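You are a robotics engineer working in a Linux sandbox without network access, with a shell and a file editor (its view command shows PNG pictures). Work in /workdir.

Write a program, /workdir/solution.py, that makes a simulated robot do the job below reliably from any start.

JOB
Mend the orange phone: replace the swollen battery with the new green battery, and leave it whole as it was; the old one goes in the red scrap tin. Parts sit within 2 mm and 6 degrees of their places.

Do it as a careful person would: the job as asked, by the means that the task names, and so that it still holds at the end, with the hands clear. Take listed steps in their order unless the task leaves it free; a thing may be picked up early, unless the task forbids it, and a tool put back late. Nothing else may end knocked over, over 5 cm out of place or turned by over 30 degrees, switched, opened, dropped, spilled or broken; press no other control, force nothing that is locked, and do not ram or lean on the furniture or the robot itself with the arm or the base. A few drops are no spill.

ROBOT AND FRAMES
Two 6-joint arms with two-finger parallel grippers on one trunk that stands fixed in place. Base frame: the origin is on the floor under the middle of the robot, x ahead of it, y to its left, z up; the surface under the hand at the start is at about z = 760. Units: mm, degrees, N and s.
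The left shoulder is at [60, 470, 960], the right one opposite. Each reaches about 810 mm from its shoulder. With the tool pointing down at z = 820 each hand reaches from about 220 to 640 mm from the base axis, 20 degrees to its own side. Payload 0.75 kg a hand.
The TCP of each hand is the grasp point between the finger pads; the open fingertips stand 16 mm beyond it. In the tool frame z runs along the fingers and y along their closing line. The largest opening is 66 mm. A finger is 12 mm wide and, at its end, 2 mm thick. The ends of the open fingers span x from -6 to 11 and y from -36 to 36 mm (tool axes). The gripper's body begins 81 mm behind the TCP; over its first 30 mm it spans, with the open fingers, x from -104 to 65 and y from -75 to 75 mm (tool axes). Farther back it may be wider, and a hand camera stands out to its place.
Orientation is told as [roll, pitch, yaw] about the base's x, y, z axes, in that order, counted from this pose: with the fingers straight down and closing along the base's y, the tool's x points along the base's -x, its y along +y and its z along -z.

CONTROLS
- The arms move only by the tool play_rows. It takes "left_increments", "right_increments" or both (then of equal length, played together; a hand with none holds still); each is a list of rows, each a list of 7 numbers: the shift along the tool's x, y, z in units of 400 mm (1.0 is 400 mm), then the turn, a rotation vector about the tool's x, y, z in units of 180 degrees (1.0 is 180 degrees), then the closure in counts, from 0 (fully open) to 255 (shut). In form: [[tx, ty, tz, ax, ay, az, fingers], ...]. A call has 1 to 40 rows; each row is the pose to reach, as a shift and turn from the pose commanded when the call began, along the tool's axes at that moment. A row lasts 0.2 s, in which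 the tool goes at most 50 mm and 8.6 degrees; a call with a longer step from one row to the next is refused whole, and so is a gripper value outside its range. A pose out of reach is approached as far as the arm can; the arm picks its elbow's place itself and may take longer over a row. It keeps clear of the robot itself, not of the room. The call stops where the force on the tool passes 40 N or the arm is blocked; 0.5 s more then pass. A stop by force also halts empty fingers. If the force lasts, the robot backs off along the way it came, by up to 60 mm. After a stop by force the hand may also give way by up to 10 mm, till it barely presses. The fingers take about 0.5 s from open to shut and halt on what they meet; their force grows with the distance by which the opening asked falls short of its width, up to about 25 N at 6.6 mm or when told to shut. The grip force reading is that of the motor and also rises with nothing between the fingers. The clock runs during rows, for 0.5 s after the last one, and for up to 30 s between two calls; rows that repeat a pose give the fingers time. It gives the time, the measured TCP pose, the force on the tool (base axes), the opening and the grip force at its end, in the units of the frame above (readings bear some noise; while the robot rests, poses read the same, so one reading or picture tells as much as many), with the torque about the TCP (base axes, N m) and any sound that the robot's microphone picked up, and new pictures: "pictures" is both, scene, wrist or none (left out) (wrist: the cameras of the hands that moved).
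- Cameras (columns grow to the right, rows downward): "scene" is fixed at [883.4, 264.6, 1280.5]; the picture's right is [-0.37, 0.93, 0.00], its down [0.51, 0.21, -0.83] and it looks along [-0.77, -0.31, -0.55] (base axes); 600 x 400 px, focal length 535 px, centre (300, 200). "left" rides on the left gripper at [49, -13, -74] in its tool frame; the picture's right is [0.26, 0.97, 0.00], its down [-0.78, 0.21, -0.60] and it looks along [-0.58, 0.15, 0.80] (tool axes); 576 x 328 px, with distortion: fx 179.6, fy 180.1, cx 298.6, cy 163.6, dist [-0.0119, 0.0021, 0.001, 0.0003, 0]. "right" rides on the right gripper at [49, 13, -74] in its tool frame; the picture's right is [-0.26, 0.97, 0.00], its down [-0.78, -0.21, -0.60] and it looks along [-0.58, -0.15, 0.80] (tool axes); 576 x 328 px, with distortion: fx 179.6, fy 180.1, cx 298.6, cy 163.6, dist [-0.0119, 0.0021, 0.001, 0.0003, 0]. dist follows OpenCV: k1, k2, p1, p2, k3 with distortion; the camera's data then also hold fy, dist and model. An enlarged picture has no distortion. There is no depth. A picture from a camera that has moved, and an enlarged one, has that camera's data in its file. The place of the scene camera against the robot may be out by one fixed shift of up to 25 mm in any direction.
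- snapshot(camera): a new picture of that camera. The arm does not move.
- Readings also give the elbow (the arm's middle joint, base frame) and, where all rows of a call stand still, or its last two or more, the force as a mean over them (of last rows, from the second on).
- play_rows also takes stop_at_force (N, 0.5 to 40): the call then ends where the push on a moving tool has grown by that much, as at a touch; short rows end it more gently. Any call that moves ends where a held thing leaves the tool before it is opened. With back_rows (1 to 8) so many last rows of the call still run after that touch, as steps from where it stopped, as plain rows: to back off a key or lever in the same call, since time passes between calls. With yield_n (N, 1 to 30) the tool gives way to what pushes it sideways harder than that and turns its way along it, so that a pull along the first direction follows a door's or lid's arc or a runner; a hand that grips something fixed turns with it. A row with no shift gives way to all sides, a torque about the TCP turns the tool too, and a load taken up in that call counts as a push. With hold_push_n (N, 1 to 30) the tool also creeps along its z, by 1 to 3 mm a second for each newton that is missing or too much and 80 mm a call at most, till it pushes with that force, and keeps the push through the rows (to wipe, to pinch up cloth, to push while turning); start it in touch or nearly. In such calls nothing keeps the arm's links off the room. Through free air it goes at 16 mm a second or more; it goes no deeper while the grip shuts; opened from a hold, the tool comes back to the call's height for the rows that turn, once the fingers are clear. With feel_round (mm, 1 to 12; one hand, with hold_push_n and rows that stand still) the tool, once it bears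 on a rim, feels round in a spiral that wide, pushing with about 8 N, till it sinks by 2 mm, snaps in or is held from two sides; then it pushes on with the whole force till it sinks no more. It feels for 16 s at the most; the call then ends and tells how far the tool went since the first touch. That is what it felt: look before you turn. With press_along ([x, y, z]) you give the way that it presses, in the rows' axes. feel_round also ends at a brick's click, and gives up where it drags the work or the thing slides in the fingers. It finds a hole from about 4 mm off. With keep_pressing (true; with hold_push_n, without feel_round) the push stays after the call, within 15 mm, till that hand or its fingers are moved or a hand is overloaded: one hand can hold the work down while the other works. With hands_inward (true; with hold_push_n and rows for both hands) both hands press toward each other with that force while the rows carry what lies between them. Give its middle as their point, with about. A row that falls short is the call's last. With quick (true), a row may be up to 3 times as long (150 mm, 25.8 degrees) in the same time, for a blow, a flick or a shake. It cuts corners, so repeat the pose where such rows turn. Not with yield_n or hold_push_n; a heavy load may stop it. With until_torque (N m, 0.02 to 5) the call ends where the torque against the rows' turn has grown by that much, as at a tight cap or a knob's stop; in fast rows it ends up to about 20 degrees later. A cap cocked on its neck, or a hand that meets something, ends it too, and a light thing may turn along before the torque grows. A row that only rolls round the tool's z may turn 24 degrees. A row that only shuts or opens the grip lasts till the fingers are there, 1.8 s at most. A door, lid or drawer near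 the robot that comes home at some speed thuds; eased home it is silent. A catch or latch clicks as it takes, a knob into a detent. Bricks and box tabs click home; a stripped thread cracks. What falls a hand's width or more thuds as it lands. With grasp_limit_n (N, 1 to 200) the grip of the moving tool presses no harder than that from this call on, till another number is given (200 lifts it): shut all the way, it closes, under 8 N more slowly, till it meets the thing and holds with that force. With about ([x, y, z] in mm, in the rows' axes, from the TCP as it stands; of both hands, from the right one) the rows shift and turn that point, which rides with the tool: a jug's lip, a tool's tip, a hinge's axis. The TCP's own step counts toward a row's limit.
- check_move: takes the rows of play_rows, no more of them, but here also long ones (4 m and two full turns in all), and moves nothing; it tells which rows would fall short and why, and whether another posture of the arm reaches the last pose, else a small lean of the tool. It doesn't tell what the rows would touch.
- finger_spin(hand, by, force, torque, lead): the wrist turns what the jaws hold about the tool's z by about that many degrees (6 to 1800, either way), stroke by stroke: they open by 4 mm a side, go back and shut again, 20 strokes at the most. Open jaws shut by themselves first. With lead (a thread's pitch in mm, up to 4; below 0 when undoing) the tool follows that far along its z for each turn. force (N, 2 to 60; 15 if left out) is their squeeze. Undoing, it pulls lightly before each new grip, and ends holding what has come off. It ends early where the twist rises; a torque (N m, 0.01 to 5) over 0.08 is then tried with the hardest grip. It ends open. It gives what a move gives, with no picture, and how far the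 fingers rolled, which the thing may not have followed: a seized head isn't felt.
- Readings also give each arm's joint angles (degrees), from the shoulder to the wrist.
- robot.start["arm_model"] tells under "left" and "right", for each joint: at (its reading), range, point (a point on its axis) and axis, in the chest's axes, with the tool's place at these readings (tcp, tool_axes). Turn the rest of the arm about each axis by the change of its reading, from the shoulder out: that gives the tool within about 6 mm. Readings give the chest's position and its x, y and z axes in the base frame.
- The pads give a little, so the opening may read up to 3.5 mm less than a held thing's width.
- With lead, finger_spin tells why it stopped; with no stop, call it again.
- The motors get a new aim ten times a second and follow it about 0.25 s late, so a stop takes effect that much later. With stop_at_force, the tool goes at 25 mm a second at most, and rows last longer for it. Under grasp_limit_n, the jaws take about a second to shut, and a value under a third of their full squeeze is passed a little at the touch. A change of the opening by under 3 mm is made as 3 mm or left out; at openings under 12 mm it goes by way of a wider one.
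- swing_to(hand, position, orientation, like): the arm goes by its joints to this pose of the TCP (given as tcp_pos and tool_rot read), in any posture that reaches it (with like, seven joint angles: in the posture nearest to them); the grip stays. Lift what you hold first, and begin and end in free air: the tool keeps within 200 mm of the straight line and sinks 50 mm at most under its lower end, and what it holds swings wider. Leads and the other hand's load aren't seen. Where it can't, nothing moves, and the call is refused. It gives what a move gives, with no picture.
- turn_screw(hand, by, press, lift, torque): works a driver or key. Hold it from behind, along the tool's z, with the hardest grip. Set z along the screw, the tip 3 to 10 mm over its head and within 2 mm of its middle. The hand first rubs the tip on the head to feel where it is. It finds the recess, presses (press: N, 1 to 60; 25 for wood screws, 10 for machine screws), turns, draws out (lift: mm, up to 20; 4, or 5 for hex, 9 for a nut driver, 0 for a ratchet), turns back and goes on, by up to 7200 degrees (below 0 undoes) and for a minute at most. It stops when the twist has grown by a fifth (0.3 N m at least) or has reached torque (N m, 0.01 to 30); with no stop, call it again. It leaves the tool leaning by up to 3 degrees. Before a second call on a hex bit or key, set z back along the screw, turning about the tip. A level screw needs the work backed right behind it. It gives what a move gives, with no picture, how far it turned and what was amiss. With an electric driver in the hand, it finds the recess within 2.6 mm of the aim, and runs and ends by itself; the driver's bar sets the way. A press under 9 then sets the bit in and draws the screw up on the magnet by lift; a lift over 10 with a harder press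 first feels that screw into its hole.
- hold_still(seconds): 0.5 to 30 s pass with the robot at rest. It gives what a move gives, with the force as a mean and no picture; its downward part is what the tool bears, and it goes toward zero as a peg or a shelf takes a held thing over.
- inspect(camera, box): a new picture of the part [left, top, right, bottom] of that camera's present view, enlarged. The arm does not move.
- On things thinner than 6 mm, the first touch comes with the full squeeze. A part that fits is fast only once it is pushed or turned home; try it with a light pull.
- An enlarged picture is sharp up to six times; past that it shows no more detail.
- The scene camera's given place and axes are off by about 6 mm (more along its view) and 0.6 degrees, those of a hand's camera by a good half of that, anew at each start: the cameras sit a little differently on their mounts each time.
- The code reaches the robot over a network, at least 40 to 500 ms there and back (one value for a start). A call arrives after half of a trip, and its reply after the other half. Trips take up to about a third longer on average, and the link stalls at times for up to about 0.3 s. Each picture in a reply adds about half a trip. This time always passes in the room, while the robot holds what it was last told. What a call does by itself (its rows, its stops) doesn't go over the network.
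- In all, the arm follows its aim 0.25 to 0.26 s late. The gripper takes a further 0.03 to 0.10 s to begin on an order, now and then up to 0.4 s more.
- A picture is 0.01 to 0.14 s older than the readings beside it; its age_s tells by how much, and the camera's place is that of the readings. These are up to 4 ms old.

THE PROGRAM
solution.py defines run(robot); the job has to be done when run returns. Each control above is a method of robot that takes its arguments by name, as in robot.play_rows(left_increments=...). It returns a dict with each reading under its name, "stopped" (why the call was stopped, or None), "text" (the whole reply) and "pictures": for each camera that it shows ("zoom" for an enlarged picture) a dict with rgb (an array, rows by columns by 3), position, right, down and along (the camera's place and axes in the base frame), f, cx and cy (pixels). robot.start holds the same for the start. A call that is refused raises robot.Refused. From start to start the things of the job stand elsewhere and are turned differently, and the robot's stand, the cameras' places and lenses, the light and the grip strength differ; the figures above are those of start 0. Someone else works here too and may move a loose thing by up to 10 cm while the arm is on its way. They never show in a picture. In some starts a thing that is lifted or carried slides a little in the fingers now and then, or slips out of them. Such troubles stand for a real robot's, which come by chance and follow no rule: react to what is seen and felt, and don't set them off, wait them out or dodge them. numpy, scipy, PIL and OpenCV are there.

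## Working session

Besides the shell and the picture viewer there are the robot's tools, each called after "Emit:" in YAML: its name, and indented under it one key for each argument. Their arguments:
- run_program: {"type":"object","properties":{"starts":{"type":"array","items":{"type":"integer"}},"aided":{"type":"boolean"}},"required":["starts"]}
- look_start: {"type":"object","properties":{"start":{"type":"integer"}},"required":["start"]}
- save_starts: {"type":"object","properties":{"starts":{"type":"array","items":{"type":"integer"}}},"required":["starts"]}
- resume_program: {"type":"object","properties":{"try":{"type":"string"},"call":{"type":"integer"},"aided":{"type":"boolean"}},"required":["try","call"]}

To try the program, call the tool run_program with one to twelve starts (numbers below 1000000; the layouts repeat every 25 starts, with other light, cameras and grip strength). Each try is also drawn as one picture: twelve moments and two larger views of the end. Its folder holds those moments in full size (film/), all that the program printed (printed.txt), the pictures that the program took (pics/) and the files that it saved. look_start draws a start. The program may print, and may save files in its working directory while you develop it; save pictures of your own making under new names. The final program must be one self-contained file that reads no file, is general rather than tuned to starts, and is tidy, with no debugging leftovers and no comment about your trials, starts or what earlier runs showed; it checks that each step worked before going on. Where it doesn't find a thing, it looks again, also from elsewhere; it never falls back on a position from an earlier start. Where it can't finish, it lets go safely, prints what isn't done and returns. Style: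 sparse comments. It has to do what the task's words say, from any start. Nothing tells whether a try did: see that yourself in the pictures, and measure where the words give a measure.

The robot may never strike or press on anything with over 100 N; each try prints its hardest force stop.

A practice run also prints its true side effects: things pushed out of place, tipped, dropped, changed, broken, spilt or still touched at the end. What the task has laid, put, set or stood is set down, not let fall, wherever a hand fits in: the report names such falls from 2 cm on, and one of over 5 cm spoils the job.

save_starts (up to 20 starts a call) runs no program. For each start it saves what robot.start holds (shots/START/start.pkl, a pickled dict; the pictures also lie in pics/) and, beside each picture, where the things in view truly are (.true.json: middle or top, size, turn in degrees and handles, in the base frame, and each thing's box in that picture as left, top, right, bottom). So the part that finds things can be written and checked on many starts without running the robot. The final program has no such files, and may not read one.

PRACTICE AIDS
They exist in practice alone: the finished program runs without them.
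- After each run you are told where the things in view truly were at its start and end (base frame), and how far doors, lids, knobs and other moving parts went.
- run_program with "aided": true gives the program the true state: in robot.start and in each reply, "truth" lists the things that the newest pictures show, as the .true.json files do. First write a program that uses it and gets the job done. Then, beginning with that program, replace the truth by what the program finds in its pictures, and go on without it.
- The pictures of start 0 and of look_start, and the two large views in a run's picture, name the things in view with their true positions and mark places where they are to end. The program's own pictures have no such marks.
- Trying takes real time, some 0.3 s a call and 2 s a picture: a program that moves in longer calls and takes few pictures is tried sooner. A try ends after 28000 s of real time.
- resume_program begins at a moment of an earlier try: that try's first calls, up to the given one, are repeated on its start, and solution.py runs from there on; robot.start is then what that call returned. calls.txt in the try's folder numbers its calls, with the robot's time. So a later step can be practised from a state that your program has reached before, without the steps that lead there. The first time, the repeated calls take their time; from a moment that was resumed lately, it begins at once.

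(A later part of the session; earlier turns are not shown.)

```bash
cd /workdir && cat src/arm.py src/bench.py
```

```text
SAG = np.array([0, 0.5, 0.1, 0, 0, 0])
BAND = np.array([0.15, 1.0, 0.4, 0.15, 0.15, 0.12])
NEGLIGIBLE = np.array([0.04, 0.04, 0.08, 0.15, 0.12, 0.25])
STIFFNESS = np.array([1.3, 4.5, 3.7, 0.9, 2.6, 0.15])
SPARE = np.array([10, 4, 5, 10, 5, 12])
WIDE = 66
TOUCH = 4.5


class Chain:
    """Kinematics of one arm's six joints, out to the fingertips."""

    def __init__(s, start, side):
        m = start['arm_model'][side]
        s.used = use = np.linalg.norm(m['axis'], axis=1) > 0.5
        s.at, s.range = np.array(m['at'])[use], np.array(m['range'])[use]
        s.point = np.array(m['point'])[use] + start['chest position']
        s.axis = np.array(m['axis'])[use]
        s.axis /= np.linalg.norm(s.axis, axis=1)[:, None]
        s.tip = frame(upright(m['tool_axes']), np.add(m['tcp'], start['chest position'])) @ TIP
        middle = s.point[4] + s.axis[4] * ((s.point[5] - s.point[4]) @ s.axis[4])
        s.wrist = apply(inv(s.tip), middle)
        s.links = np.linalg.norm([s.point[2] - s.point[1], middle - s.point[2]], axis=1)
        s.zeros = s.posture(s.tip)
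        s.signs = np.sign((s.posture(s.fk(s.at + 2)) - s.zeros + 180) % 360 - 180)

    def forward(s, q):
        T, axes, points = np.eye(4), [], []
        turns = Rotation.from_rotvec(s.axis * (q - s.at)[:, None], degrees=True).as_matrix()
        for a, p, R in zip(s.axis, s.point, turns):
            axes.append(T[:3, :3] @ a)
            points.append(apply(T, p))
            T = T @ frame(R, p - R @ p)
        T, axes = T @ s.tip, np.array(axes)
        return T, np.vstack([np.cross(axes, T[:3, 3] - points).T * np.pi / 180, axes.T]), points

    def fk(s, q):
        return s.forward(q)[0]

    def posture(s, T):
        """The joint angles in closed form, but for their zeros and signs; None out of reach."""
        x, y, h = T[:3, :3] @ s.wrist + T[:3, 3] - s.point[1]
        upper, fore = s.links
        chord = math.hypot(x, y, h)
        if not 150 < chord < upper + fore - 1:
            return None
        azimuth, slope = math.atan2(y, x), math.acos(h / chord)
        shoulder = slope - math.acos((upper ** 2 + chord ** 2 - fore ** 2) / (2 * upper * chord))
        elbow = slope + math.acos((fore ** 2 + chord ** 2 - upper ** 2) / (2 * fore * chord))
        c, n, C, N = math.cos(azimuth), math.sin(azimuth), math.cos(elbow), math.sin(elbow)
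        R = np.array([[c * C, n * C, -N], [-n, c, 0], [c * N, n * N, C]]) @ T[:3, :3]
        return np.degrees([azimuth, shoulder, elbow - shoulder, math.atan2(R[1, 2], R[0, 2]),
                           math.acos(min(R[2, 2], 1)), math.atan2(R[2, 1], -R[2, 0])])

    def guess(s, T):
        angles = s.posture(T)
        return None if angles is None else (s.at + s.signs * (angles - s.zeros) + 180) % 360 - 180

    def strain(s, poses):
        """Near zero for easy poses, above one near a limit of the arm or with much turning between them."""
        cost, twists = 0, []
        for q in map(s.guess, poses):
            if not s.within(q, SPARE) or abs(q[3]) > 85 or q[4] < 14:
                return np.inf
            cost += max(1 - (s.range[1, 1] - q[1] - SPARE[1]) / 18, 0) ** 2 + 0.5 * (q[5] / 150) ** 8 + (q[3] / 70) ** 4
            twists.append(q[5] - q[0])
        return cost + (np.ptp(twists) / 170) ** 4

    def ik(s, T, q=None):
        q = s.guess(T) if q is None else q
        if q is None:
            return None
        for _ in range(40):
            A, J, _ = s.forward(q)
            e = error(T, A)
            if np.abs(e).max() < 0.003:
                return q
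            step = np.linalg.solve(J.T @ J + 1e-4 * np.eye(6), J.T @ e)
            q = q + step * min(1, 20 / np.abs(step).max())
        return None

    def within(s, q, margin):
        return q is not None and np.all((q > s.range[:, 0] + margin) & (q < s.range[:, 1] - margin))


class Rig:
    def __init__(s, robot):
        s.robot = robot
        s.hands = [Hand(s, side) for side in ('left', 'right')]
        s.heard = ''

    def play(s, paths, hold=0, **options):
        """Plays a list of commanded poses for each hand given."""
        count = max(map(len, paths.values())) + hold
        for first in range(0, count, 40):
            part = {h: (p + p[-1:] * count)[first:min(first + 40, count)] for h, p in paths.items()}
            reply = s.robot.play_rows(**{h.side + '_increments': h.rows(p) for h, p in part.items()}, **options)
            s.heard += ' '.join(line for line in reply['text'].split('\n') if line.startswith('heard'))
            lost = bool(reply['stopped']) or 'out of reach' in reply['text']
            for h in s.hands:
                reset = bool(reply['stopped']) or (lost and h in part)
                h.update(reply, None if reset else part[h][-1] if h in part else h.command)
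            log(s, part, reply)  #DEV
            if lost:
                raise Trouble(reply['stopped'] or 'a pose was out of reach')


class Hand:
    """T is the fingertips' pose: the motors' reading, put right in lean and height by what the camera saw."""

    def __init__(s, rig, side):
        s.rig, s.side = rig, side
        start = rig.robot.start
        s.chain = Chain(start, side)
        s.asked, s.skew, s.lift = WIDE, np.eye(3), 0
        s.update(start, None)
        s.view = Picture(start['pictures'][side])
        s.mount = inv(s.T) @ s.view.place

    @property
    def T(s):
        return frame(s.skew @ s.reading[:3, :3], s.reading[:3, 3] + (0, 0, s.lift))

    def raw(s, T):
        return frame(s.skew.T @ T[:3, :3], T[:3, 3] - (0, 0, s.lift))

    def true_up(s, T):
        """Takes the measure from a thing seen flat on the bench, and gives its pose anew."""
        seen = inv(s.T) @ T
        s.skew = level(T)[:3, :3] @ T[:3, :3].T @ s.skew
        s.lift += BENCH - (s.T @ seen)[2, 3]
        return s.T @ seen

    def strain(s, *poses):
        return s.chain.strain([s.raw(T) for T in poses])

    def update(s, reply, command):
        def read(name):
            return reply[f'{s.side}_{name}']
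        s.reading = pose(*read('tcp_pos'), *read('tool_rot')) @ DOWN @ TIP
        s.force = np.array(reply.get(s.side + '_mean force', read('ft_force')), float)
        s.opening = read('opening')
        angles = np.array(read('joint angles'))[s.chain.used]
        q = s.chain.ik(s.reading, angles)
        q = angles if q is None else q
        aim = None if command is None else s.chain.ik(command, q)
        if aim is None:
            aim, s.slack = q, np.clip(SAG, -BAND, BAND)
        else:
            s.slack = np.clip(s.slack + aim - s.aim - (q - s.q), -BAND, BAND)
        s.q, s.aim, s.command = q, aim, s.reading if command is None else command

    def rows(s, path):
        start = TIP @ inv(s.command)
        fingers = int(round(255 * (1 - s.asked / WIDE)))
        steps = [undelta(start @ T @ inv(TIP)) for T in path]
        return [[*map(float, x[:3] / 400), *map(float, x[3:] / 180), fingers] for x in steps]

    def ramp(s, aim, speed=8):
        """Commands that lead gently from the present joint aims to these."""
        x = undelta(inv(s.command) @ s.chain.fk(aim))
        n = int(max(np.linalg.norm(x[:3]) / speed, np.linalg.norm(x[3:]) / 4)) + 1
        return [s.chain.fk(s.aim + (aim - s.aim) * k / n) for k in range(1, n + 1)]

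    def travel(s, *goals, speed=25):
        """Goes along straight lines, leading each joint by the lag that its friction causes."""
        q, T, slack, path = s.q, s.reading, s.slack, []
        surplus = s.aim - (q + slack - SAG)
        for goal in map(s.raw, goals):
            end = s.chain.ik(goal)
            if not s.chain.within(end, 1.5):
                raise Trouble(f'the {s.side} hand cannot reach there')
            n = int(max(np.linalg.norm(goal[:3, 3] - T[:3, 3]) / speed, np.abs(end - q).max() / 5, 2)) + 1
            last = q
            for t in np.arange(1, n + 1) / n:
                guess = q + (end - q) * t
                here = s.chain.ik(frame(s.chain.fk(guess)[:3, :3], T[:3, 3] + (goal - T)[:3, 3] * t), guess)
                here = here if s.chain.within(here, 1.5) else guess
                slack = np.clip(slack + 3 * (here - last), -BAND, BAND)
                surplus, last = surplus * 0.5, here
                path.append(s.chain.fk(here + slack - SAG + surplus))
            q, T = end, goal
        s.rig.play({s: smoothed(s.command, path)}, hold=1)

    def nudge(s, goal, gain=0.75):
        end = s.chain.ik(s.raw(goal), s.q)
        if not s.chain.within(end, 1):
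            raise Trouble(f'the {s.side} hand cannot reach there')
        e = end - s.q
        step = np.where(np.abs(e) > NEGLIGIBLE, e * gain + (np.sign(e) * BAND - s.slack) * 0.7, 0)
        s.rig.play({s: s.ramp(s.aim + step, 15)})

    def settle(s, goal, tolerance, tries=14):
        """Corrects until the tips are within these bounds along, across and above the goal."""
        level = pose(yaw=heading(goal @ DOWN))[:3, :3]
        for k in range(tries + 1):
            e = error(s.T, goal)
            if np.all(np.abs(e[:3] @ level) < tolerance) and np.abs(e[3:]).max() < 1.2:
                note(s.side, 'settled', k, e[:3] @ level, e[3:], 'F', s.force)  #DEV
                return True
            if k == tries or (s.force[2] > TOUCH + 2 and e[2] > 0):
                break
            s.nudge(goal)
        note(s.side, 'NOT settled', e[:3] @ level, e[3:], 'F', s.force)  #DEV
        return False

    def lower(s, goal, step=1.5):
        """Sinks toward the goal in short steps until it bears on something."""
        for _ in range(30):
            above = s.T[2, 3] - goal[2, 3]
            if s.force[2] > TOUCH or above < 0.3:
                break
            s.nudge(raised(goal, max(above - step / 0.75, 0)))
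        note(s.side, 'lowered', _, error(s.T, goal), 'F', s.force)  #DEV
        return s.force[2] > TOUCH

    def load(s, force):
        """Adds this upward force to what the tips exert, by bending the joints' aims."""
        s.rig.play({s: s.ramp(s.aim + s.chain.forward(s.q)[1][2] * force * 0.18 / np.pi / STIFFNESS, 4)}, hold=3)

    def relax(s):
        s.rig.play({s: s.ramp(s.q - SAG, 6)}, hold=1)

    def jaws(s, opening):
        s.asked = opening
        s.rig.play({s: [s.command]}, hold=5 if opening == 0 else 3)

    def grips(s, kind):
        return abs(s.opening + 0.5 - kind.width) < 3

    def picture(s, around=None, margin=10):
        """The camera's whole view, or the part round these points enlarged."""
        s.view.place = s.T @ s.mount
        if around is None:
            data = s.rig.robot.snapshot(camera=s.side)['pictures'][s.side]
        else:
            full = np.array(s.view.rgb.shape[1::-1])
            uv = np.clip(s.view.pixels(around), 0, full)
            lo, hi = uv.min(0) - margin, uv.max(0) + margin
            size = full * np.clip(((hi - lo) / full).max(), 1 / 6, 1)
            lo = np.clip((lo + hi - size) / 2, 0, full - size)
            data = s.rig.robot.inspect(camera=s.side, box=[int(x) for x in (*lo, *(lo + size))])['pictures']['zoom']
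        pic = Picture(data, s.view.place)
        for side in (-1, 1):
            pic.hide(apply(s.T, finger_corners(s.opening, side)))
        return pic

    def calibrate(s):
        """Finds where the camera really sits from its view of the open fingers."""
        shape = finger_edges(s.opening)
        pic = s.picture(apply(s.T, shape(None)[0]), 22)
        pic.hidden[:] = 0
        span = np.arange(-12, 12.1, 1.5)
        T = best_shift(pic, s.T, shape, lattice(span, span, span), 5)
        T, share = fit(pic, T, shape, (8, 4, 3, 2), (50, 50, 50, 2, 2, 2))
        note(s.side, 'calibration', undelta(inv(s.T) @ T), share)  #DEV
        if share > 0.7:
            s.mount = inv(T) @ pic.place
        return share > 0.7


def smoothed(start, path):
    """The path with poses put in where a step would be too long for one row."""
    out = []
    for T in path:
        x = undelta(inv(start) @ T)
        n = int(max(np.linalg.norm(x[:3]) / 40, np.linalg.norm(x[3:]) / 8)) + 1
        out += [start @ delta(x * k / n) for k in range(1, n + 1)]
        start = T
    return out



class Thing:
    """A thing where it was last seen; `place` is its pose in the hand or the phone that has it, if any."""

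    def __init__(s, name, kind, z=BENCH, grips=(), seat=None, pull=None):
        s.name, s.kind, s.grips, s.seat, s.pull = name, kind, grips, seat, pull
        s.within, s.place, s.misses = None, pose(420, 60, z), 1

    @property
    def T(s):
        return s.place if s.within is None else s.within.T @ s.place

    @T.setter
    def T(s, T):
        s.place = T if s.within is None else inv(s.within.T) @ T

    def pass_to(s, within):
        T, s.within = s.T, within
        s.T = T

    def box(s):
        return apply(s.T, s.kind.corners)

    def gap(s, P):
        """The distance of points from the thing's box, below zero inside it."""
        local = apply(inv(level(s.T)), P)
        out = np.maximum(s.kind.low - local, local - s.kind.high)
        out[..., 2] = local[..., 2] - s.kind.top
        return np.linalg.norm(np.maximum(out, 0), axis=-1) + np.minimum(out.max(-1), 0)

    def covers(s, T):
        return s.gap(np.r_[T[:2, 3], BENCH]) < 0


def cast(eye, P, z):
    """Where points appear at this height, seen from the eye."""
    return eye + (P - eye) * (z - eye[2]) / (P[..., 2:] - eye[2])


def square(n):
    return np.ones((n, n), np.uint8)


class Bench:
    """A map of how far each place on the bench is from its edge and from clutter."""
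    XS, YS = np.arange(150, 700, CELL), np.arange(-450, 520, CELL)

    def __init__(s, pic, things):
        P = lattice(s.XS, s.YS, (BENCH,)).reshape(len(s.XS), -1, 3)
        rgb = cv2.medianBlur(sample(pic.rgb, pic.pixels(P), outside=0), 5)
        total = rgb.sum(-1) + 30
        covered = np.zeros(total.shape, np.uint8)
        for thing in things:
            cells = s.cells(cast(pic.place[:3, 3], thing.box(), BENCH))
            cv2.fillConvexPoly(covered, cv2.convexHull(cells.astype(np.int32)), 1)
        beside = (cv2.dilate(covered, square(31)) > 0) & (total > 60)
        covered = cv2.dilate(covered, square(17)) > 0
        beside &= ~covered
        hue, light = (rgb[..., 0] - rgb[..., 1]) / total, total / np.median(total[beside])
        even = cv2.morphologyEx(light, cv2.MORPH_GRADIENT, square(5)) < 0.2
        bare = even & (light > 0.68) & (np.abs(hue - np.median(hue[beside])) < 0.05)
        labels = cv2.connectedComponents(cv2.morphologyEx((bare | covered).astype(np.uint8), cv2.MORPH_OPEN, square(9)))[1]
        bare = labels == np.bincount(labels[covered]).argmax()
        holes = cv2.connectedComponents((~bare).astype(np.uint8))[1]
        bare |= ~np.isin(holes, holes[cv2.erode((~bare).astype(np.uint8), square(8)) > 0])
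        hull = np.zeros(total.shape, np.uint8)
        cv2.fillConvexPoly(hull, cv2.convexHull(np.argwhere(bare & ~covered)[:, ::-1].astype(np.int32)), 1)
        s.room = cv2.distanceTransform(np.pad(hull * bare, 1), cv2.DIST_L2, 5)[1:-1, 1:-1] * CELL
        s.ends = s.YS[np.flatnonzero(hull.any(0))[[0, -1]]]
        s.shift = np.zeros(3)

    def cells(s, P):
        return (P[..., 1::-1] - (s.YS[0], s.XS[0])) / CELL

    def margin(s, P):
        return sample(s.room, s.cells(P - s.shift), outside=0)
```

```bash
cd /workdir && cat src/plan.py src/dev.py; cat dev/brief.sh
```

```text
HOLD = tips(30, 0, 3.5, 32)
BAY = pose(-10, 0, 6.5)
PLAY = 11


def grips(places, height, pitches, yaws, reverse=0.3):
    """Poses of the fingertips on a thing, each with a cost that grows along the lists."""
    return [(0.5 * i + 0.1 * j + reverse * k, tips(u, 0, height + 5 * abs(math.sin(math.radians(p))), p, yaw))
            for i, u in enumerate(places) for j, p in enumerate(pitches) for k, yaw in enumerate(yaws)]


def crowding(gap, least, ample):
    return np.where(gap < least, np.inf, 3 * rise(gap, ample, least) ** 2)


def cheapest(options, what):
    best = min(options, key=lambda option: option[0], default=(np.inf,))
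    if best[0] == np.inf:
        raise Trouble('found no ' + what)
    return best


class Site:
    """The things on the bench, and the choice of places, hands and grips for them."""

    def __init__(s, hands):
        s.hands, s.bench = hands, None
        on_battery = grips((0,), 1, (10, 0, 20, -10, 30, -20), (0, 180))
        s.phone = Thing('phone', SHUT, grips=grips((0, 14), 2.5, (0, 10, -10, 20, 30, -20), (0, 180)))
        s.door = Thing('door', DOOR, grips=grips((-8,), 0.7, (10, 20, 0, 30, -10), (180, 0), 2),
                       seat=pose(z=9), pull=tips(-8, 0, 1.2, 21, 180))
        s.old = Thing('swollen battery', OLD, grips=on_battery, seat=BAY, pull=tips(-2, 0, 1.8, 18, 180))
        s.new = Thing('new battery', NEW, BENCH + REST.top, on_battery, BAY, s.old.pull)
        s.tin, s.rest = Thing('tin', TIN), Thing('battery rest', REST)
        s.things = [s.phone, s.new, s.tin, s.door, s.old, s.rest]
        for part in (s.door, s.old):
            s.latch(part)

    def latch(s, part):
        part.within, part.place, part.misses = s.phone, part.seat, 0
        s.phone.kind = SHUT if s.door.within is s.phone else OPEN

    def unlatch(s, part, hand, place):
        part.within, part.place, s.phone.kind = hand, place, OPEN

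    def lying(s, but=None):
        return [thing for thing in s.things if thing.within is None and thing is not but]

    def held(s, hand):
        return next((thing for thing in s.things if thing.within is hand), None)

    def clear(s, thing):
        sole = apply(level(thing.T), thing.kind.sole) * (1, 1, 0) + (0, 0, BENCH)
        return all(other.gap(sole).min() > 8 for other in s.lying(but=thing))

    def scrapped(s):
        return s.tin.gap(s.old.box() * (1, 1, 0) + (0, 0, BENCH)).max() < 3 and s.old.T[2, 3] < BENCH + 15

    def places(s, thing, headings, centre=(400, 20), span=(140, 300)):
        """Level poses on the bench that are free for a thing, each with a cost for being cramped."""
        middles = lattice(*(c + np.arange(-r, r + 1, 10) for c, r in zip(centre, span)), (BENCH,))
        found = []
        for yaw in headings:
            R = pose(yaw=yaw)[:3, :3]
            P = middles[:, None] + thing.kind.sole @ R.T
            cost = crowding(s.bench.margin(P).min(1), 12, 50)
            for other in s.lying(but=thing):
                cost += crowding(other.gap(P).min(1), 10, 45)
            found += [(c, frame(R, p)) for c, p in zip(cost, middles) if c < np.inf]
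        return found

    def hindrance(s, thing, T, grip):
        """The cost of other things being near the open fingers."""
        fingers = [finger_corners(thing.kind.width + PLAY, side, (0, 8, 16, 24, 32)) for side in (-1, 1)]
        P = apply(T @ grip, np.vstack(fingers))
        return sum(3 * rise(other.gap(P).min(), 12, 0) ** 2 for other in s.lying(but=thing) if not other.covers(T))

    def route(s, thing, start, goals):
        """The best way to bring a thing to one of the goals: its cost, the hand, the grip and the goal."""
        best = np.inf, None, None, None
        ways = [(cost + hand.strain(start @ grip, goal @ grip), hand, grip, goal)
                for hand in s.hands for cost, grip in thing.grips for goal in goals]
        for cost, hand, grip, goal in sorted(ways, key=lambda way: way[0]):
            if cost >= best[0]:
                break
            cost += s.hindrance(thing, start, grip) + s.hindrance(thing, goal, grip)
            best = min(best, (cost, hand, grip, goal), key=lambda way: way[0])
        return best

    def stopover(s, thing, goals):
        """A place to change hands or grips on the way to the goals."""
        places = sorted(s.places(thing, range(0, 360, 30), span=(140, 120)), key=lambda place: place[0] + place[1][0, 3] / 100)
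        return cheapest(((cost + s.route(thing, thing.T, [T])[0] + s.route(thing, T, goals)[0], T) for cost, T in places[:600:3]),
                        f'way to carry the {thing.name}')[1]

    def roles(s, T):
        """The cost of opening the phone at this pose, the hand that holds it down and the hand that pulls."""
        return min(((holder.strain(T @ HOLD) + max(worker.strain(T @ part.seat @ part.pull) for part in (s.door, s.old)), holder, worker)
                    for holder, worker in (s.hands, s.hands[::-1])), key=lambda roles: roles[0])

    def in_tin(s):
        return [level(s.tin.T) @ pose(z=4, yaw=yaw) for yaw in range(0, 360, 30)]

    def workplace(s):
        """A pose of the phone that both hands reach well, near to the tin and the new battery."""
        def onward(T):
            worker, pull = s.roles(T)[2], s.old.pull
            to_tin = min(worker.strain(T @ BAY @ pull, goal @ pull) for goal in s.in_tin())
            return min(to_tin, 3) + min(s.route(s.new, s.new.T, [T @ BAY])[0], 4) + min(s.route(s.phone, s.phone.T, [T])[0], 5)

        headings = [side + turn for side in (-90, 90) for turn in range(-40, 41, 10)]
        places = [(cost + s.roles(T)[0] + s.hindrance(s.phone, T, HOLD), T) for cost, T in s.places(s.phone, headings, (360, 0), (100, 100))
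                  if s.roles(T)[0] < np.inf]
        places = sorted(places, key=lambda place: place[0])[:600:3]
        return cheapest(((cost + onward(T), T) for cost, T in places), 'place on the bench that both hands reach')[1]

    def aside(s, thing):
        """A free place near the hand for what it holds."""
        hand, T = thing.within, thing.T
        grip = inv(thing.place)
        places = s.places(thing, heading(T) + np.arange(-90, 91, 30))
        return cheapest(((cost + 2 * hand.strain(P @ grip) + np.linalg.norm((P - T)[:2, 3]) / 150 + (1 - P[:3, 0] @ T[:3, 0]) / 2, P)
                         for cost, P in places), f'free place for the {thing.name}')[1]

    def near(s, thing, home):
        """The free place nearest to where a thing lay."""
        places = s.places(thing, [heading(home)], home[:2, 3], (100, 100))
        return cheapest(((cost + np.linalg.norm((T - home)[:2, 3]) / 4, T) for cost, T in places), f'free place for the {thing.name}')[1]

    def parking(s, hand, eye):
        """A pose to the hand's own side in which the arm hides the work least from the scene camera."""
        targets = np.vstack([lattice((300, 400, 500), (-100, 0, 100), (BENCH,))] + [thing.T[:3, 3] for thing in s.lying()])
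        rays = (targets - eye) / np.linalg.norm(targets - eye, axis=1)[:, None]
        side = 1 if hand.side == 'left' else -1
        options = []
        for x, y, z in lattice((230, 300, 370, 440), (220, 280, 340), (960, 1060)):
            T = tips(x, side * y, z)
            if hand.strain(T) < np.inf:
                joints = np.vstack([hand.chain.forward(hand.chain.guess(T))[2], T[:3, 3]])
                links = np.linspace(joints[1:-1], joints[2:], 6).reshape(-1, 1, 3)
                hidden = rise(np.linalg.norm(np.cross(links - eye, rays), axis=-1).min(0), 130, 40).sum()
                outside = max(y + 70 - abs(s.bench.ends[int(side > 0)]), 0)
                options.append((hidden + outside / 10 + np.linalg.norm((x - 300, y - 280, z - 960)) / 200, T))
        return cheapest(options, 'place to park')[1]

import pickle, glob, os
np.set_printoptions(suppress=True, precision=1, linewidth=200)
MOVES = []
VERBOSE = [False]

import builtins
def print(*a, quiet=False):
    with open('log.txt', 'a') as f:
        builtins.print(*a, file=f)
    if not quiet and str(a[0]).startswith(('Trouble', 'Done', 'Not done')):
        builtins.print(*a)

def note(*a):
    print('  ', *[round(float(x), 2) if isinstance(x, float) else ' '.join(str(x).split()) for x in a])

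def rel(T):
    return np.r_[T[:3, 3], Rotation.from_matrix(T[:3, :3]).as_euler('xyz', degrees=True)]

def reltip(T):
    return rel(T @ DOWN)

def log(rig, part, reply):
    extra = [l for l in reply['text'].split('\n') if not l.startswith(('left', 'right', 'time_s', 'chest', 'stops so'))]
    for h in part:
        MOVES.append((h.side, h.q.copy(), h.aim.copy(), h.force.copy(), len(part[h])))
        if VERBOSE[0] or extra:
            print(f"#{rig.robot.n} t{reply['time_s']} {h.side} at", h.T[:3, 3], 'lag', error(h.T, h.command)[:3], 'F', h.force, 'open', h.opening, extra or '')

SHORT = {'orange phone': 'phone', 'orange battery door': 'door', 'swollen battery': 'old', 'new green battery': 'new', 'red scrap tin': 'tin', 'battery rest': 'rest'}

class Counted:
    def __init__(s, robot, n=0):
        s._r, s.n, s.start, s.Refused = robot, n, robot.start, robot.Refused
        s.truth = {}
        s.keep(robot.start)
    def keep(s, r):
        s.t = r.get('time_s', getattr(s, 't', 0))
        for t in r.get('truth', []):
            if t['name'] in SHORT and 'centre' in t:
                s.truth[SHORT[t['name']]] = t
        s.seen = [SHORT[t['name']] for t in r.get('truth', []) if t['name'] in SHORT and 'centre' in t]
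    def __getattr__(s, k):
        f = getattr(s._r, k)
        def g(*a, **kw):
            s.n += 1
            r = f(*a, **kw)
            s.keep(r)
            return r
        return g
    def show(s, *names):
        print('   truth:', ' | '.join(f"{n} {[int(x) for x in t['centre']]} y{t['yaw'] + 90:.0f} t{t['tilt']}" for n, t in s.truth.items() if n in (names or ('phone', 'door', 'old', 'new'))))
    def true(s, name):
        t = s.truth[name]
        T = pose(*t['centre'][:2], t['foot_top_z'][0], yaw=t['yaw'] + 90)
        return T @ pose(15) if name == 'door' else T

class Saver(pickle.Pickler):
    def persistent_id(s, o):
        if isinstance(o, Kind):
            return next(k for k in 'SHUT OPEN DOOR NEW OLD TIN REST'.split() if globals()[k] is o)
        return 'robot' if isinstance(o, Counted) else None
    def reducer_override(s, o):
        if isinstance(o, Picture):
            return Picture, (o.data, o.place)
        if isinstance(o, type) and o.__name__ in globals() and globals()[o.__name__] is o and o.__module__ == Rig.__module__:
            return eval, (f'__import__("builtins").SOL["{o.__name__}"]',)
        return NotImplemented

def save(name, robot, state):
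    with open(name + '.pkl', 'wb') as f:
        pickle.dump((robot.n, robot.truth), f)
        Saver(f).dump(state)
    print('CHECKPOINT', name, robot.n)

def load(robot, run, name):
    builtins.SOL = globals()
    with open(sorted(glob.glob(f'/workdir/runs/{run}*'))[-1] + f'/{name}.pkl', 'rb') as f:
        n, truth = pickle.load(f)
        robot = Counted(robot, n)
        robot.truth = {**truth, **robot.truth}
        u = pickle.Unpickler(f)
        u.persistent_load = lambda k: robot if k == 'robot' else globals()[k]
        return robot, u.load()

def draw(pic, name, z=1.5):
    im = cv2.resize(pic.rgb[..., ::-1].astype(np.uint8), None, fx=z, fy=z, interpolation=cv2.INTER_CUBIC)
    L = getattr(pic, 'last', None)
    if L:
        for p, o, sh, r in zip(L['uv'], L['ok'], L['shown'], L['res']):
            c = (255, 0, 0) if not sh else (0, 255, 0) if o and abs(r) < 0.6 else (0, 255, 255) if o and abs(r) < 1.2 else (0, 0, 255)
            cv2.circle(im, tuple(int(x) for x in np.clip((p + 0.5) * z, -9999, 9999)), 1, c, -1)
    cv2.imwrite(name + '.jpg', im)



def seen(job, hand, pic, thing, T, share, what):
    n = job.robot.n
    key = {'swollen battery': 'old', 'new battery': 'new'}.get(thing.name, thing.name)
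    side = hand.side if hand else ''
    share = np.round(share, 2).tolist()
    if T is None:
        note(f'#{n}', side, what, key, 'NOT FOUND', share)
    elif hand:
        note(f'#{n}', side, what, key, 'at', rel(T), 'tip', reltip(inv(T) @ hand.T), share)
    elif moved(T, thing.T):
        note(f'#{n}', what, key, 'MOVED to', rel(T), 'from', rel(thing.T), share)
    if hand:
        draw(pic, f'fit{n:03d}_{key}_{what}', 1)
    kind = next(k for k in 'SHUT OPEN DOOR NEW OLD TIN REST'.split() if globals()[k] is thing.kind)
    with open('looks.pkl', 'ab') as f:
        pickle.dump(dict(n=n, side=side, what=what, kind=kind, place=pic.place, hidden=cv2.imencode('.png', pic.hidden.astype(np.uint8))[1],
                         expected=thing.T, T=T, share=share, truth={k: dict(v) for k, v in job.robot.truth.items()}, hand=hand and hand.T), f)

def troubled(job):
    print(f'   at call {job.robot.n}', [(h.side, h.T[:3, 3], h.opening, h.force) for h in job.hands])
    if job.robot.truth: job.robot.show()

def begin(job, name):
    print(f'== {name}  (call {job.robot.n}, t {job.robot.t})')
    if job.robot.truth: job.robot.show()
    save('step' + name.split()[0] + name.split()[-1], job.robot, job)
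# usage: brief.sh RUNGLOB : the telling lines of each log
for d in /workdir/runs/$1*; do echo "#### $(basename $d)"; egrep -h "$2" $d/log.txt | sed 's/  */ /g' | cut -c1-${3:-170}; done
```

Emit:
run_program:
  starts: [4,6,7,8,9,16,20,23]
  aided: true

```text
start 4: the program ran to its end; ended at 392 s after 335 calls; force stops 0; side effects: none; picture: runs/037_start4/film.png
truly, at the start (base frame, mm): orange phone middle [425.0, 42.0, 767.0], turned -72.0 degrees; new green battery middle [408.0, -69.0, 779.0], turned -75.0 degrees; orange battery door middle [410.0, 37.0, 772.0], turned -72.0 degrees; red scrap tin top [464.0, 205.0, 764.0], turned -100.0 degrees; battery rest middle [408.0, -69.0, 768.0], turned -75.0 degrees; red scrap tin middle [464.0, 205.0, 771.0], turned -100.0 degrees; flat screwdriver middle [612.0, -74.0, 765.0], turned 4.0 degrees; star screwdriver middle [612.0, -102.0, 765.0], turned 1.0 degrees; cross-head screwdriver middle [612.0, -130.0, 765.0], turned -2.0 degrees; plastic pry tool middle [610.0, -35.0, 762.0], turned 2.0 degrees; cleaning brush middle [620.0, -195.0, 768.0], turned 0.0 degrees; scrap tray middle [610.0, 210.0, 775.0], turned -87.0 degrees; scrap circuit board middle [613.0, 155.0, 765.0], turned -87.0 degrees; scrap circuit board middle [610.0, 211.0, 765.0], turned -87.0 degrees; scrap circuit board middle [607.0, 267.0, 765.0], turned -87.0 degrees; small steel dish middle [650.0, -275.0, 774.0], turned -90.0 degrees
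truly, at the end (base frame, mm): orange phone middle [426.0, 40.0, 767.0], turned -70.0 degrees; orange battery door middle [412.0, 35.0, 772.0], turned -71.0 degrees; swollen battery middle [467.0, 207.0, 767.0], turned 108.0 degrees; red scrap tin top [464.0, 205.0, 764.0], turned -100.0 degrees; red scrap tin middle [464.0, 205.0, 771.0], turned -100.0 degrees; battery rest middle [408.0, -69.0, 768.0], turned -75.0 degrees; scrap tray middle [610.0, 210.0, 775.0], turned -87.0 degrees; scrap circuit board middle [607.0, 267.0, 765.0], turned -87.0 degrees; scrap circuit board middle [610.0, 211.0, 765.0], turned -87.0 degrees; scrap circuit board middle [613.0, 155.0, 765.0], turned -87.0 degrees; cleaning brush middle [620.0, -195.0, 768.0], turned 0.0 degrees; cross-head screwdriver middle [612.0, -130.0, 765.0], turned -2.0 degrees; black test lead plug middle [595.0, -474.0, 797.0], turned -90.0 degrees; small steel dish middle [650.0, -275.0, 774.0], turned -90.0 degrees; flat screwdriver middle [612.0, -74.0, 765.0], turned 4.0 degrees; black test lead middle [660.0, -382.0, 765.0]
truly, parts that move: kitchen scale tare button slides from 0 (shut) to 2 (open) mm: -0 at the start, -0 to -0 on the way, -0 at the end
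Trouble: the new battery is not in its seat
Done.

start 6: the program ran to its end; ended at 417 s after 248 calls; force stops 0; side effects: none; picture: runs/037_start6/film.png
truly, at the start (base frame, mm): orange phone middle [345.0, 34.0, 767.0], turned -99.0 degrees; new green battery middle [451.0, -84.0, 779.0], turned -80.0 degrees; orange battery door middle [330.0, 36.0, 772.0], turned -99.0 degrees; red scrap tin top [417.0, 211.0, 764.0], turned 151.0 degrees; battery rest middle [451.0, -84.0, 768.0], turned -80.0 degrees; red scrap tin middle [417.0, 211.0, 771.0], turned 151.0 degrees; star screwdriver middle [612.0, -102.0, 765.0], turned 1.0 degrees; cross-head screwdriver middle [612.0, -130.0, 765.0], turned -2.0 degrees; flat screwdriver middle [612.0, -74.0, 765.0], turned 4.0 degrees; plastic pry tool middle [610.0, -35.0, 762.0], turned 2.0 degrees; cleaning brush middle [620.0, -195.0, 768.0], turned 0.0 degrees; scrap circuit board middle [613.0, 155.0, 765.0], turned -87.0 degrees; scrap tray middle [610.0, 210.0, 775.0], turned -87.0 degrees; scrap circuit board middle [610.0, 211.0, 765.0], turned -87.0 degrees; scrap circuit board middle [607.0, 267.0, 765.0], turned -87.0 degrees; small steel dish middle [650.0, -275.0, 774.0], turned -90.0 degrees
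truly, at the end (base frame, mm): orange phone middle [350.0, 27.0, 767.0], turned -180.0 degrees; new green battery middle [451.0, -84.0, 779.0], turned -80.0 degrees; orange battery door middle [448.0, 56.0, 762.0], turned 180.0 degrees; swollen battery middle [416.0, 212.0, 767.0], turned 94.0 degrees; red scrap tin top [417.0, 211.0, 764.0], turned 151.0 degrees; red scrap tin middle [417.0, 211.0, 771.0], turned 151.0 degrees; battery rest middle [451.0, -84.0, 768.0], turned -80.0 degrees; scrap tray middle [610.0, 210.0, 775.0], turned -87.0 degrees; scrap circuit board middle [607.0, 267.0, 765.0], turned -87.0 degrees; scrap circuit board middle [610.0, 211.0, 765.0], turned -87.0 degrees; scrap circuit board middle [613.0, 155.0, 765.0], turned -87.0 degrees; cleaning brush middle [620.0, -195.0, 768.0], turned 0.0 degrees; cross-head screwdriver middle [612.0, -130.0, 765.0], turned -2.0 degrees; black test lead plug middle [595.0, -474.0, 797.0], turned -90.0 degrees; star screwdriver middle [612.0, -102.0, 765.0], turned 1.0 degrees; small steel dish middle [650.0, -275.0, 774.0], turned -90.0 degrees
truly, parts that move: multimeter dial turns from 0 (shut) to 100 (open) degrees: 0 at the start, 0 to 0 on the way, 0 at the end
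Trouble: the right hand cannot reach there
Trouble: the new battery is not where it was
Trouble: the right hand cannot reach there
Trouble: the new battery is not where it was
Trouble: the right hand cannot reach there
Trouble: the new battery is not where it was
Trouble: the right hand cannot reach there
Not done: fit the new battery, refit the door, put the phone back

start 7: the program ran to its end; ended at 727 s after 510 calls; force stops 0; side effects: none; picture: runs/037_start7/film.png
truly, at the start (base frame, mm): orange phone middle [330.0, 47.0, 767.0], turned -75.0 degrees; new green battery middle [466.0, -98.0, 779.0], turned -114.0 degrees; orange battery door middle [315.0, 43.0, 772.0], turned -75.0 degrees; red scrap tin top [469.0, 219.0, 764.0], turned -84.0 degrees; battery rest middle [466.0, -98.0, 768.0], turned -114.0 degrees; red scrap tin middle [469.0, 219.0, 771.0], turned -84.0 degrees; flat screwdriver middle [612.0, -74.0, 765.0], turned 4.0 degrees; star screwdriver middle [612.0, -102.0, 765.0], turned 1.0 degrees; cross-head screwdriver middle [612.0, -130.0, 765.0], turned -2.0 degrees; plastic pry tool middle [610.0, -35.0, 762.0], turned 2.0 degrees; cleaning brush middle [620.0, -195.0, 768.0], turned 0.0 degrees; scrap circuit board middle [607.0, 267.0, 765.0], turned -87.0 degrees; scrap tray middle [610.0, 210.0, 775.0], turned -87.0 degrees; scrap circuit board middle [610.0, 211.0, 765.0], turned -87.0 degrees; scrap circuit board middle [613.0, 155.0, 765.0], turned -87.0 degrees; small steel dish middle [650.0, -275.0, 774.0], turned -90.0 degrees
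truly, at the end (base frame, mm): orange phone middle [327.0, 43.0, 767.0], turned -74.0 degrees; new green battery middle [317.0, 41.0, 769.0], turned -73.0 degrees; orange battery door middle [296.0, 49.0, 772.0], turned -72.0 degrees; swollen battery middle [468.0, 216.0, 767.0], turned -144.0 degrees; red scrap tin top [469.0, 219.0, 764.0], turned -84.0 degrees; battery rest middle [466.0, -98.0, 768.0], turned -114.0 degrees; red scrap tin middle [469.0, 219.0, 771.0], turned -84.0 degrees; cleaning brush middle [620.0, -195.0, 768.0], turned 0.0 degrees; cross-head screwdriver middle [612.0, -130.0, 765.0], turned -2.0 degrees; scrap tray middle [610.0, 210.0, 775.0], turned -87.0 degrees; black test lead plug middle [595.0, -474.0, 797.0], turned -90.0 degrees; scrap circuit board middle [610.0, 211.0, 765.0], turned -87.0 degrees; scrap circuit board middle [607.0, 267.0, 765.0], turned -87.0 degrees; star screwdriver middle [612.0, -102.0, 765.0], turned 1.0 degrees; scrap circuit board middle [613.0, 155.0, 765.0], turned -87.0 degrees; small steel dish middle [650.0, -275.0, 774.0], turned -90.0 degrees
truly, parts that move: multimeter dial turns from 0 (shut) to 100 (open) degrees: 0 at the start, 0 to 0 on the way, 0 at the end; kitchen scale tare button slides from 0 (shut) to 2 (open) mm: -0 at the start, -0 to -0 on the way, -0 at the end
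Trouble: found no way to the tin
Trouble: the phone is not where it was
Trouble: the phone is not where it was
Trouble: the new battery is not where it was
Trouble: a pose was out of reach
Trouble: a pose was out of reach
Trouble: the door is not in its seat
Trouble: the door is not where it was
Trouble: the door is not where it was
Trouble: the door is not where it was
Trouble: the door is not where it was
Not done: refit the door, put the phone back

start 8: the program ran to its end; ended at 428 s after 362 calls; force stops 0; side effects: none; picture: runs/037_start8/film.png
truly, at the start (base frame, mm): orange phone middle [361.0, 53.0, 767.0], turned -81.0 degrees; new green battery middle [440.0, -50.0, 779.0], turned -65.0 degrees; orange battery door middle [346.0, 50.0, 772.0], turned -81.0 degrees; red scrap tin top [385.0, 192.0, 764.0], turned -94.0 degrees; red scrap tin middle [385.0, 192.0, 771.0], turned -94.0 degrees; battery rest middle [440.0, -50.0, 768.0], turned -65.0 degrees; scrap circuit board middle [607.0, 267.0, 765.0], turned -87.0 degrees; scrap tray middle [610.0, 210.0, 775.0], turned -87.0 degrees; scrap circuit board middle [610.0, 211.0, 765.0], turned -87.0 degrees; star screwdriver middle [612.0, -102.0, 765.0], turned 1.0 degrees; cross-head screwdriver middle [612.0, -130.0, 765.0], turned -2.0 degrees; flat screwdriver middle [612.0, -74.0, 765.0], turned 4.0 degrees; scrap circuit board middle [613.0, 155.0, 765.0], turned -87.0 degrees; plastic pry tool middle [610.0, -35.0, 762.0], turned 2.0 degrees; cleaning brush middle [620.0, -195.0, 768.0], turned 0.0 degrees; small steel dish middle [650.0, -275.0, 774.0], turned -90.0 degrees
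truly, at the end (base frame, mm): orange phone middle [361.0, 53.0, 767.0], turned -82.0 degrees; orange battery door middle [346.0, 51.0, 772.0], turned -82.0 degrees; swollen battery middle [389.0, 192.0, 767.0], turned 87.0 degrees; red scrap tin top [385.0, 192.0, 764.0], turned -94.0 degrees; red scrap tin middle [385.0, 192.0, 771.0], turned -94.0 degrees; battery rest middle [440.0, -50.0, 768.0], turned -65.0 degrees; scrap circuit board middle [607.0, 267.0, 765.0], turned -87.0 degrees; scrap tray middle [610.0, 210.0, 775.0], turned -87.0 degrees; scrap circuit board middle [610.0, 211.0, 765.0], turned -87.0 degrees; scrap circuit board middle [613.0, 155.0, 765.0], turned -87.0 degrees; cleaning brush middle [620.0, -195.0, 768.0], turned 0.0 degrees; black test lead plug middle [595.0, -474.0, 797.0], turned -90.0 degrees; star screwdriver middle [612.0, -102.0, 765.0], turned 1.0 degrees; small steel dish middle [650.0, -275.0, 774.0], turned -90.0 degrees; flat screwdriver middle [612.0, -74.0, 765.0], turned 4.0 degrees; red test lead plug middle [595.0, -506.0, 797.0], turned -90.0 degrees
truly, parts that move: kitchen scale tare button slides from 0 (shut) to 2 (open) mm: -0 at the start, -0 to -0 on the way, -0 at the end; multimeter dial turns from 0 (shut) to 100 (open) degrees: 0 at the start, 0 to 0 on the way, 0 at the end
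Trouble: the right hand cannot reach there
Done.

start 9: the program ran to its end; ended at 375 s after 306 calls; force stops 0; side effects: none; picture: runs/037_start9/film.png
truly, at the start (base frame, mm): orange phone middle [381.0, 163.0, 767.0], turned -66.0 degrees; new green battery middle [343.0, 48.0, 779.0], turned -62.0 degrees; orange battery door middle [367.0, 157.0, 772.0], turned -66.0 degrees; red scrap tin top [400.0, 299.0, 764.0], turned -75.0 degrees; battery rest middle [343.0, 48.0, 768.0], turned -62.0 degrees; flat screwdriver middle [562.0, -24.0, 765.0], turned 4.0 degrees; star screwdriver middle [562.0, -52.0, 765.0], turned 1.0 degrees; cross-head screwdriver middle [562.0, -80.0, 765.0], turned -2.0 degrees; plastic pry tool middle [560.0, 15.0, 762.0], turned 2.0 degrees; cleaning brush middle [570.0, -145.0, 768.0], turned 0.0 degrees; red scrap tin middle [400.0, 299.0, 771.0], turned -75.0 degrees; scrap circuit board middle [563.0, 205.0, 765.0], turned -87.0 degrees; small steel dish middle [600.0, -225.0, 774.0], turned -90.0 degrees; scrap tray middle [560.0, 260.0, 775.0], turned -87.0 degrees; scrap circuit board middle [560.0, 261.0, 765.0], turned -87.0 degrees; loudspeaker middle [670.0, -180.0, 762.0], turned -90.0 degrees
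truly, at the end (base frame, mm): orange phone middle [382.0, 163.0, 767.0], turned -66.0 degrees; orange battery door middle [368.0, 156.0, 772.0], turned -65.0 degrees; swollen battery middle [402.0, 302.0, 767.0], turned 103.0 degrees; red scrap tin top [400.0, 299.0, 764.0], turned -75.0 degrees; red scrap tin middle [400.0, 299.0, 771.0], turned -75.0 degrees; black test lead plug middle [545.0, -424.0, 797.0], turned -90.0 degrees; red test lead plug middle [545.0, -456.0, 797.0], turned -90.0 degrees; cleaning brush middle [570.0, -145.0, 768.0], turned 0.0 degrees; scrap tray middle [560.0, 260.0, 775.0], turned -87.0 degrees; scrap circuit board middle [557.0, 317.0, 765.0], turned -87.0 degrees; scrap circuit board middle [560.0, 261.0, 765.0], turned -87.0 degrees; small steel dish middle [600.0, -225.0, 774.0], turned -90.0 degrees; scrap circuit board middle [563.0, 205.0, 765.0], turned -87.0 degrees; black test lead middle [610.0, -332.0, 765.0]; cross-head screwdriver middle [562.0, -80.0, 765.0], turned -2.0 degrees; multimeter dial middle [598.0, -440.0, 794.0], turned to 0.0 degrees (shut 0.0, open 100.0)
truly, parts that move: multimeter dial turns from 0 (shut) to 100 (open) degrees: 0 at the start, 0 to 0 on the way, 0 at the end; kitchen scale tare button slides from 0 (shut) to 2 (open) mm: -0 at the start, -0 to -0 on the way, -0 at the end
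Trouble: the phone is not where it was
Done.

start 16: the program ran to its end; ended at 469 s after 337 calls; force stops 0; side effects: none; picture: runs/037_start16/film.png
truly, at the start (base frame, mm): orange phone middle [467.0, 67.0, 767.0], turned -94.0 degrees; new green battery middle [444.0, -80.0, 779.0], turned -80.0 degrees; orange battery door middle [452.0, 68.0, 772.0], turned -94.0 degrees; red scrap tin top [519.0, 204.0, 764.0], turned 116.0 degrees; battery rest middle [444.0, -80.0, 768.0], turned -80.0 degrees; red scrap tin middle [519.0, 204.0, 771.0], turned 116.0 degrees; cross-head screwdriver middle [712.0, -130.0, 765.0], turned -2.0 degrees; star screwdriver middle [712.0, -102.0, 765.0], turned 1.0 degrees; flat screwdriver middle [712.0, -74.0, 765.0], turned 4.0 degrees; cleaning brush middle [720.0, -195.0, 768.0], turned 0.0 degrees; plastic pry tool middle [710.0, -35.0, 762.0], turned 2.0 degrees; scrap tray middle [710.0, 210.0, 775.0], turned -87.0 degrees; scrap circuit board middle [710.0, 211.0, 765.0], turned -87.0 degrees; scrap circuit board middle [713.0, 155.0, 765.0], turned -87.0 degrees; scrap circuit board middle [707.0, 267.0, 765.0], turned -87.0 degrees; small steel dish middle [750.0, -275.0, 774.0], turned -90.0 degrees
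truly, at the end (base frame, mm): orange phone middle [467.0, 65.0, 767.0], turned -94.0 degrees; orange battery door middle [452.0, 66.0, 772.0], turned -94.0 degrees; swollen battery middle [521.0, 204.0, 767.0], turned 148.0 degrees; red scrap tin top [520.0, 204.0, 764.0], turned 116.0 degrees; red scrap tin middle [520.0, 204.0, 771.0], turned 116.0 degrees; battery rest middle [444.0, -80.0, 768.0], turned -80.0 degrees
truly, parts that move: kitchen scale tare button slides from 0 (shut) to 2 (open) mm: -0 at the start, -0 to -0 on the way, -0 at the end
Trouble: the right hand cannot reach there
Trouble: the right hand cannot reach there
Trouble: the left hand cannot reach there
Done.

start 20: the program ran to its end; ended at 383 s after 288 calls; force stops 0; side effects: none; picture: runs/037_start20/film.png
truly, at the start (base frame, mm): orange phone middle [355.0, 20.0, 767.0], turned -85.0 degrees; new green battery middle [418.0, -71.0, 779.0], turned -119.0 degrees; orange battery door middle [340.0, 19.0, 772.0], turned -85.0 degrees; red scrap tin top [395.0, 124.0, 764.0], turned -169.0 degrees; red scrap tin middle [395.0, 124.0, 771.0], turned -169.0 degrees; battery rest middle [418.0, -71.0, 768.0], turned -119.0 degrees; scrap tray middle [610.0, 210.0, 775.0], turned -87.0 degrees; scrap circuit board middle [610.0, 211.0, 765.0], turned -87.0 degrees; scrap circuit board middle [613.0, 155.0, 765.0], turned -87.0 degrees; scrap circuit board middle [607.0, 267.0, 765.0], turned -87.0 degrees; cross-head screwdriver middle [612.0, -130.0, 765.0], turned -2.0 degrees; star screwdriver middle [612.0, -102.0, 765.0], turned 1.0 degrees; flat screwdriver middle [612.0, -74.0, 765.0], turned 4.0 degrees; cleaning brush middle [620.0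, -195.0, 768.0], turned 0.0 degrees; plastic pry tool middle [610.0, -35.0, 762.0], turned 2.0 degrees; small steel dish middle [650.0, -275.0, 774.0], turned -90.0 degrees
truly, at the end (base frame, mm): orange phone middle [357.0, 19.0, 767.0], turned -85.0 degrees; orange battery door middle [342.0, 18.0, 772.0], turned -85.0 degrees; swollen battery middle [396.0, 123.0, 767.0], turned 99.0 degrees; red scrap tin top [395.0, 124.0, 764.0], turned -169.0 degrees; red scrap tin middle [395.0, 124.0, 771.0], turned -169.0 degrees; battery rest middle [418.0, -71.0, 768.0], turned -119.0 degrees; scrap tray middle [610.0, 210.0, 775.0], turned -87.0 degrees; scrap circuit board middle [610.0, 211.0, 765.0], turned -87.0 degrees; cleaning brush middle [620.0, -195.0, 768.0], turned 0.0 degrees; cross-head screwdriver middle [612.0, -130.0, 765.0], turned -2.0 degrees; scrap circuit board middle [613.0, 155.0, 765.0], turned -87.0 degrees; black test lead plug middle [595.0, -474.0, 797.0], turned -90.0 degrees; small steel dish middle [650.0, -275.0, 774.0], turned -90.0 degrees; red test lead plug middle [595.0, -506.0, 797.0], turned -90.0 degrees; black test lead middle [660.0, -382.0, 765.0]; plastic pry tool middle [610.0, -35.0, 762.0], turned 2.0 degrees
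Done.

start 23: the program ran to its end; ended at 467 s after 375 calls; force stops 0; side effects: none; picture: runs/037_start23/film.png
truly, at the start (base frame, mm): orange phone middle [454.0, 95.0, 767.0], turned -79.0 degrees; new green battery middle [479.0, -75.0, 779.0], turned -75.0 degrees; orange battery door middle [439.0, 92.0, 772.0], turned -79.0 degrees; red scrap tin top [456.0, 226.0, 764.0], turned -96.0 degrees; red scrap tin middle [456.0, 226.0, 771.0], turned -96.0 degrees; battery rest middle [479.0, -75.0, 768.0], turned -75.0 degrees; scrap tray middle [710.0, 210.0, 775.0], turned -87.0 degrees; scrap circuit board middle [710.0, 211.0, 765.0], turned -87.0 degrees; scrap circuit board middle [707.0, 267.0, 765.0], turned -87.0 degrees
truly, at the end (base frame, mm): orange phone middle [455.0, 95.0, 767.0], turned -79.0 degrees; orange battery door middle [440.0, 92.0, 772.0], turned -78.0 degrees; swollen battery middle [458.0, 224.0, 767.0], turned 114.0 degrees; red scrap tin top [456.0, 226.0, 764.0], turned -96.0 degrees; red scrap tin middle [456.0, 226.0, 771.0], turned -96.0 degrees; battery rest middle [479.0, -75.0, 768.0], turned -75.0 degrees
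truly, parts that move: kitchen scale tare button slides from 0 (shut) to 2 (open) mm: -0 at the start, -0 to -0 on the way, -0 at the end
Trouble: the phone is not where it was
Trouble: the phone is not where it was
Trouble: the phone is not where it was
Done.
```

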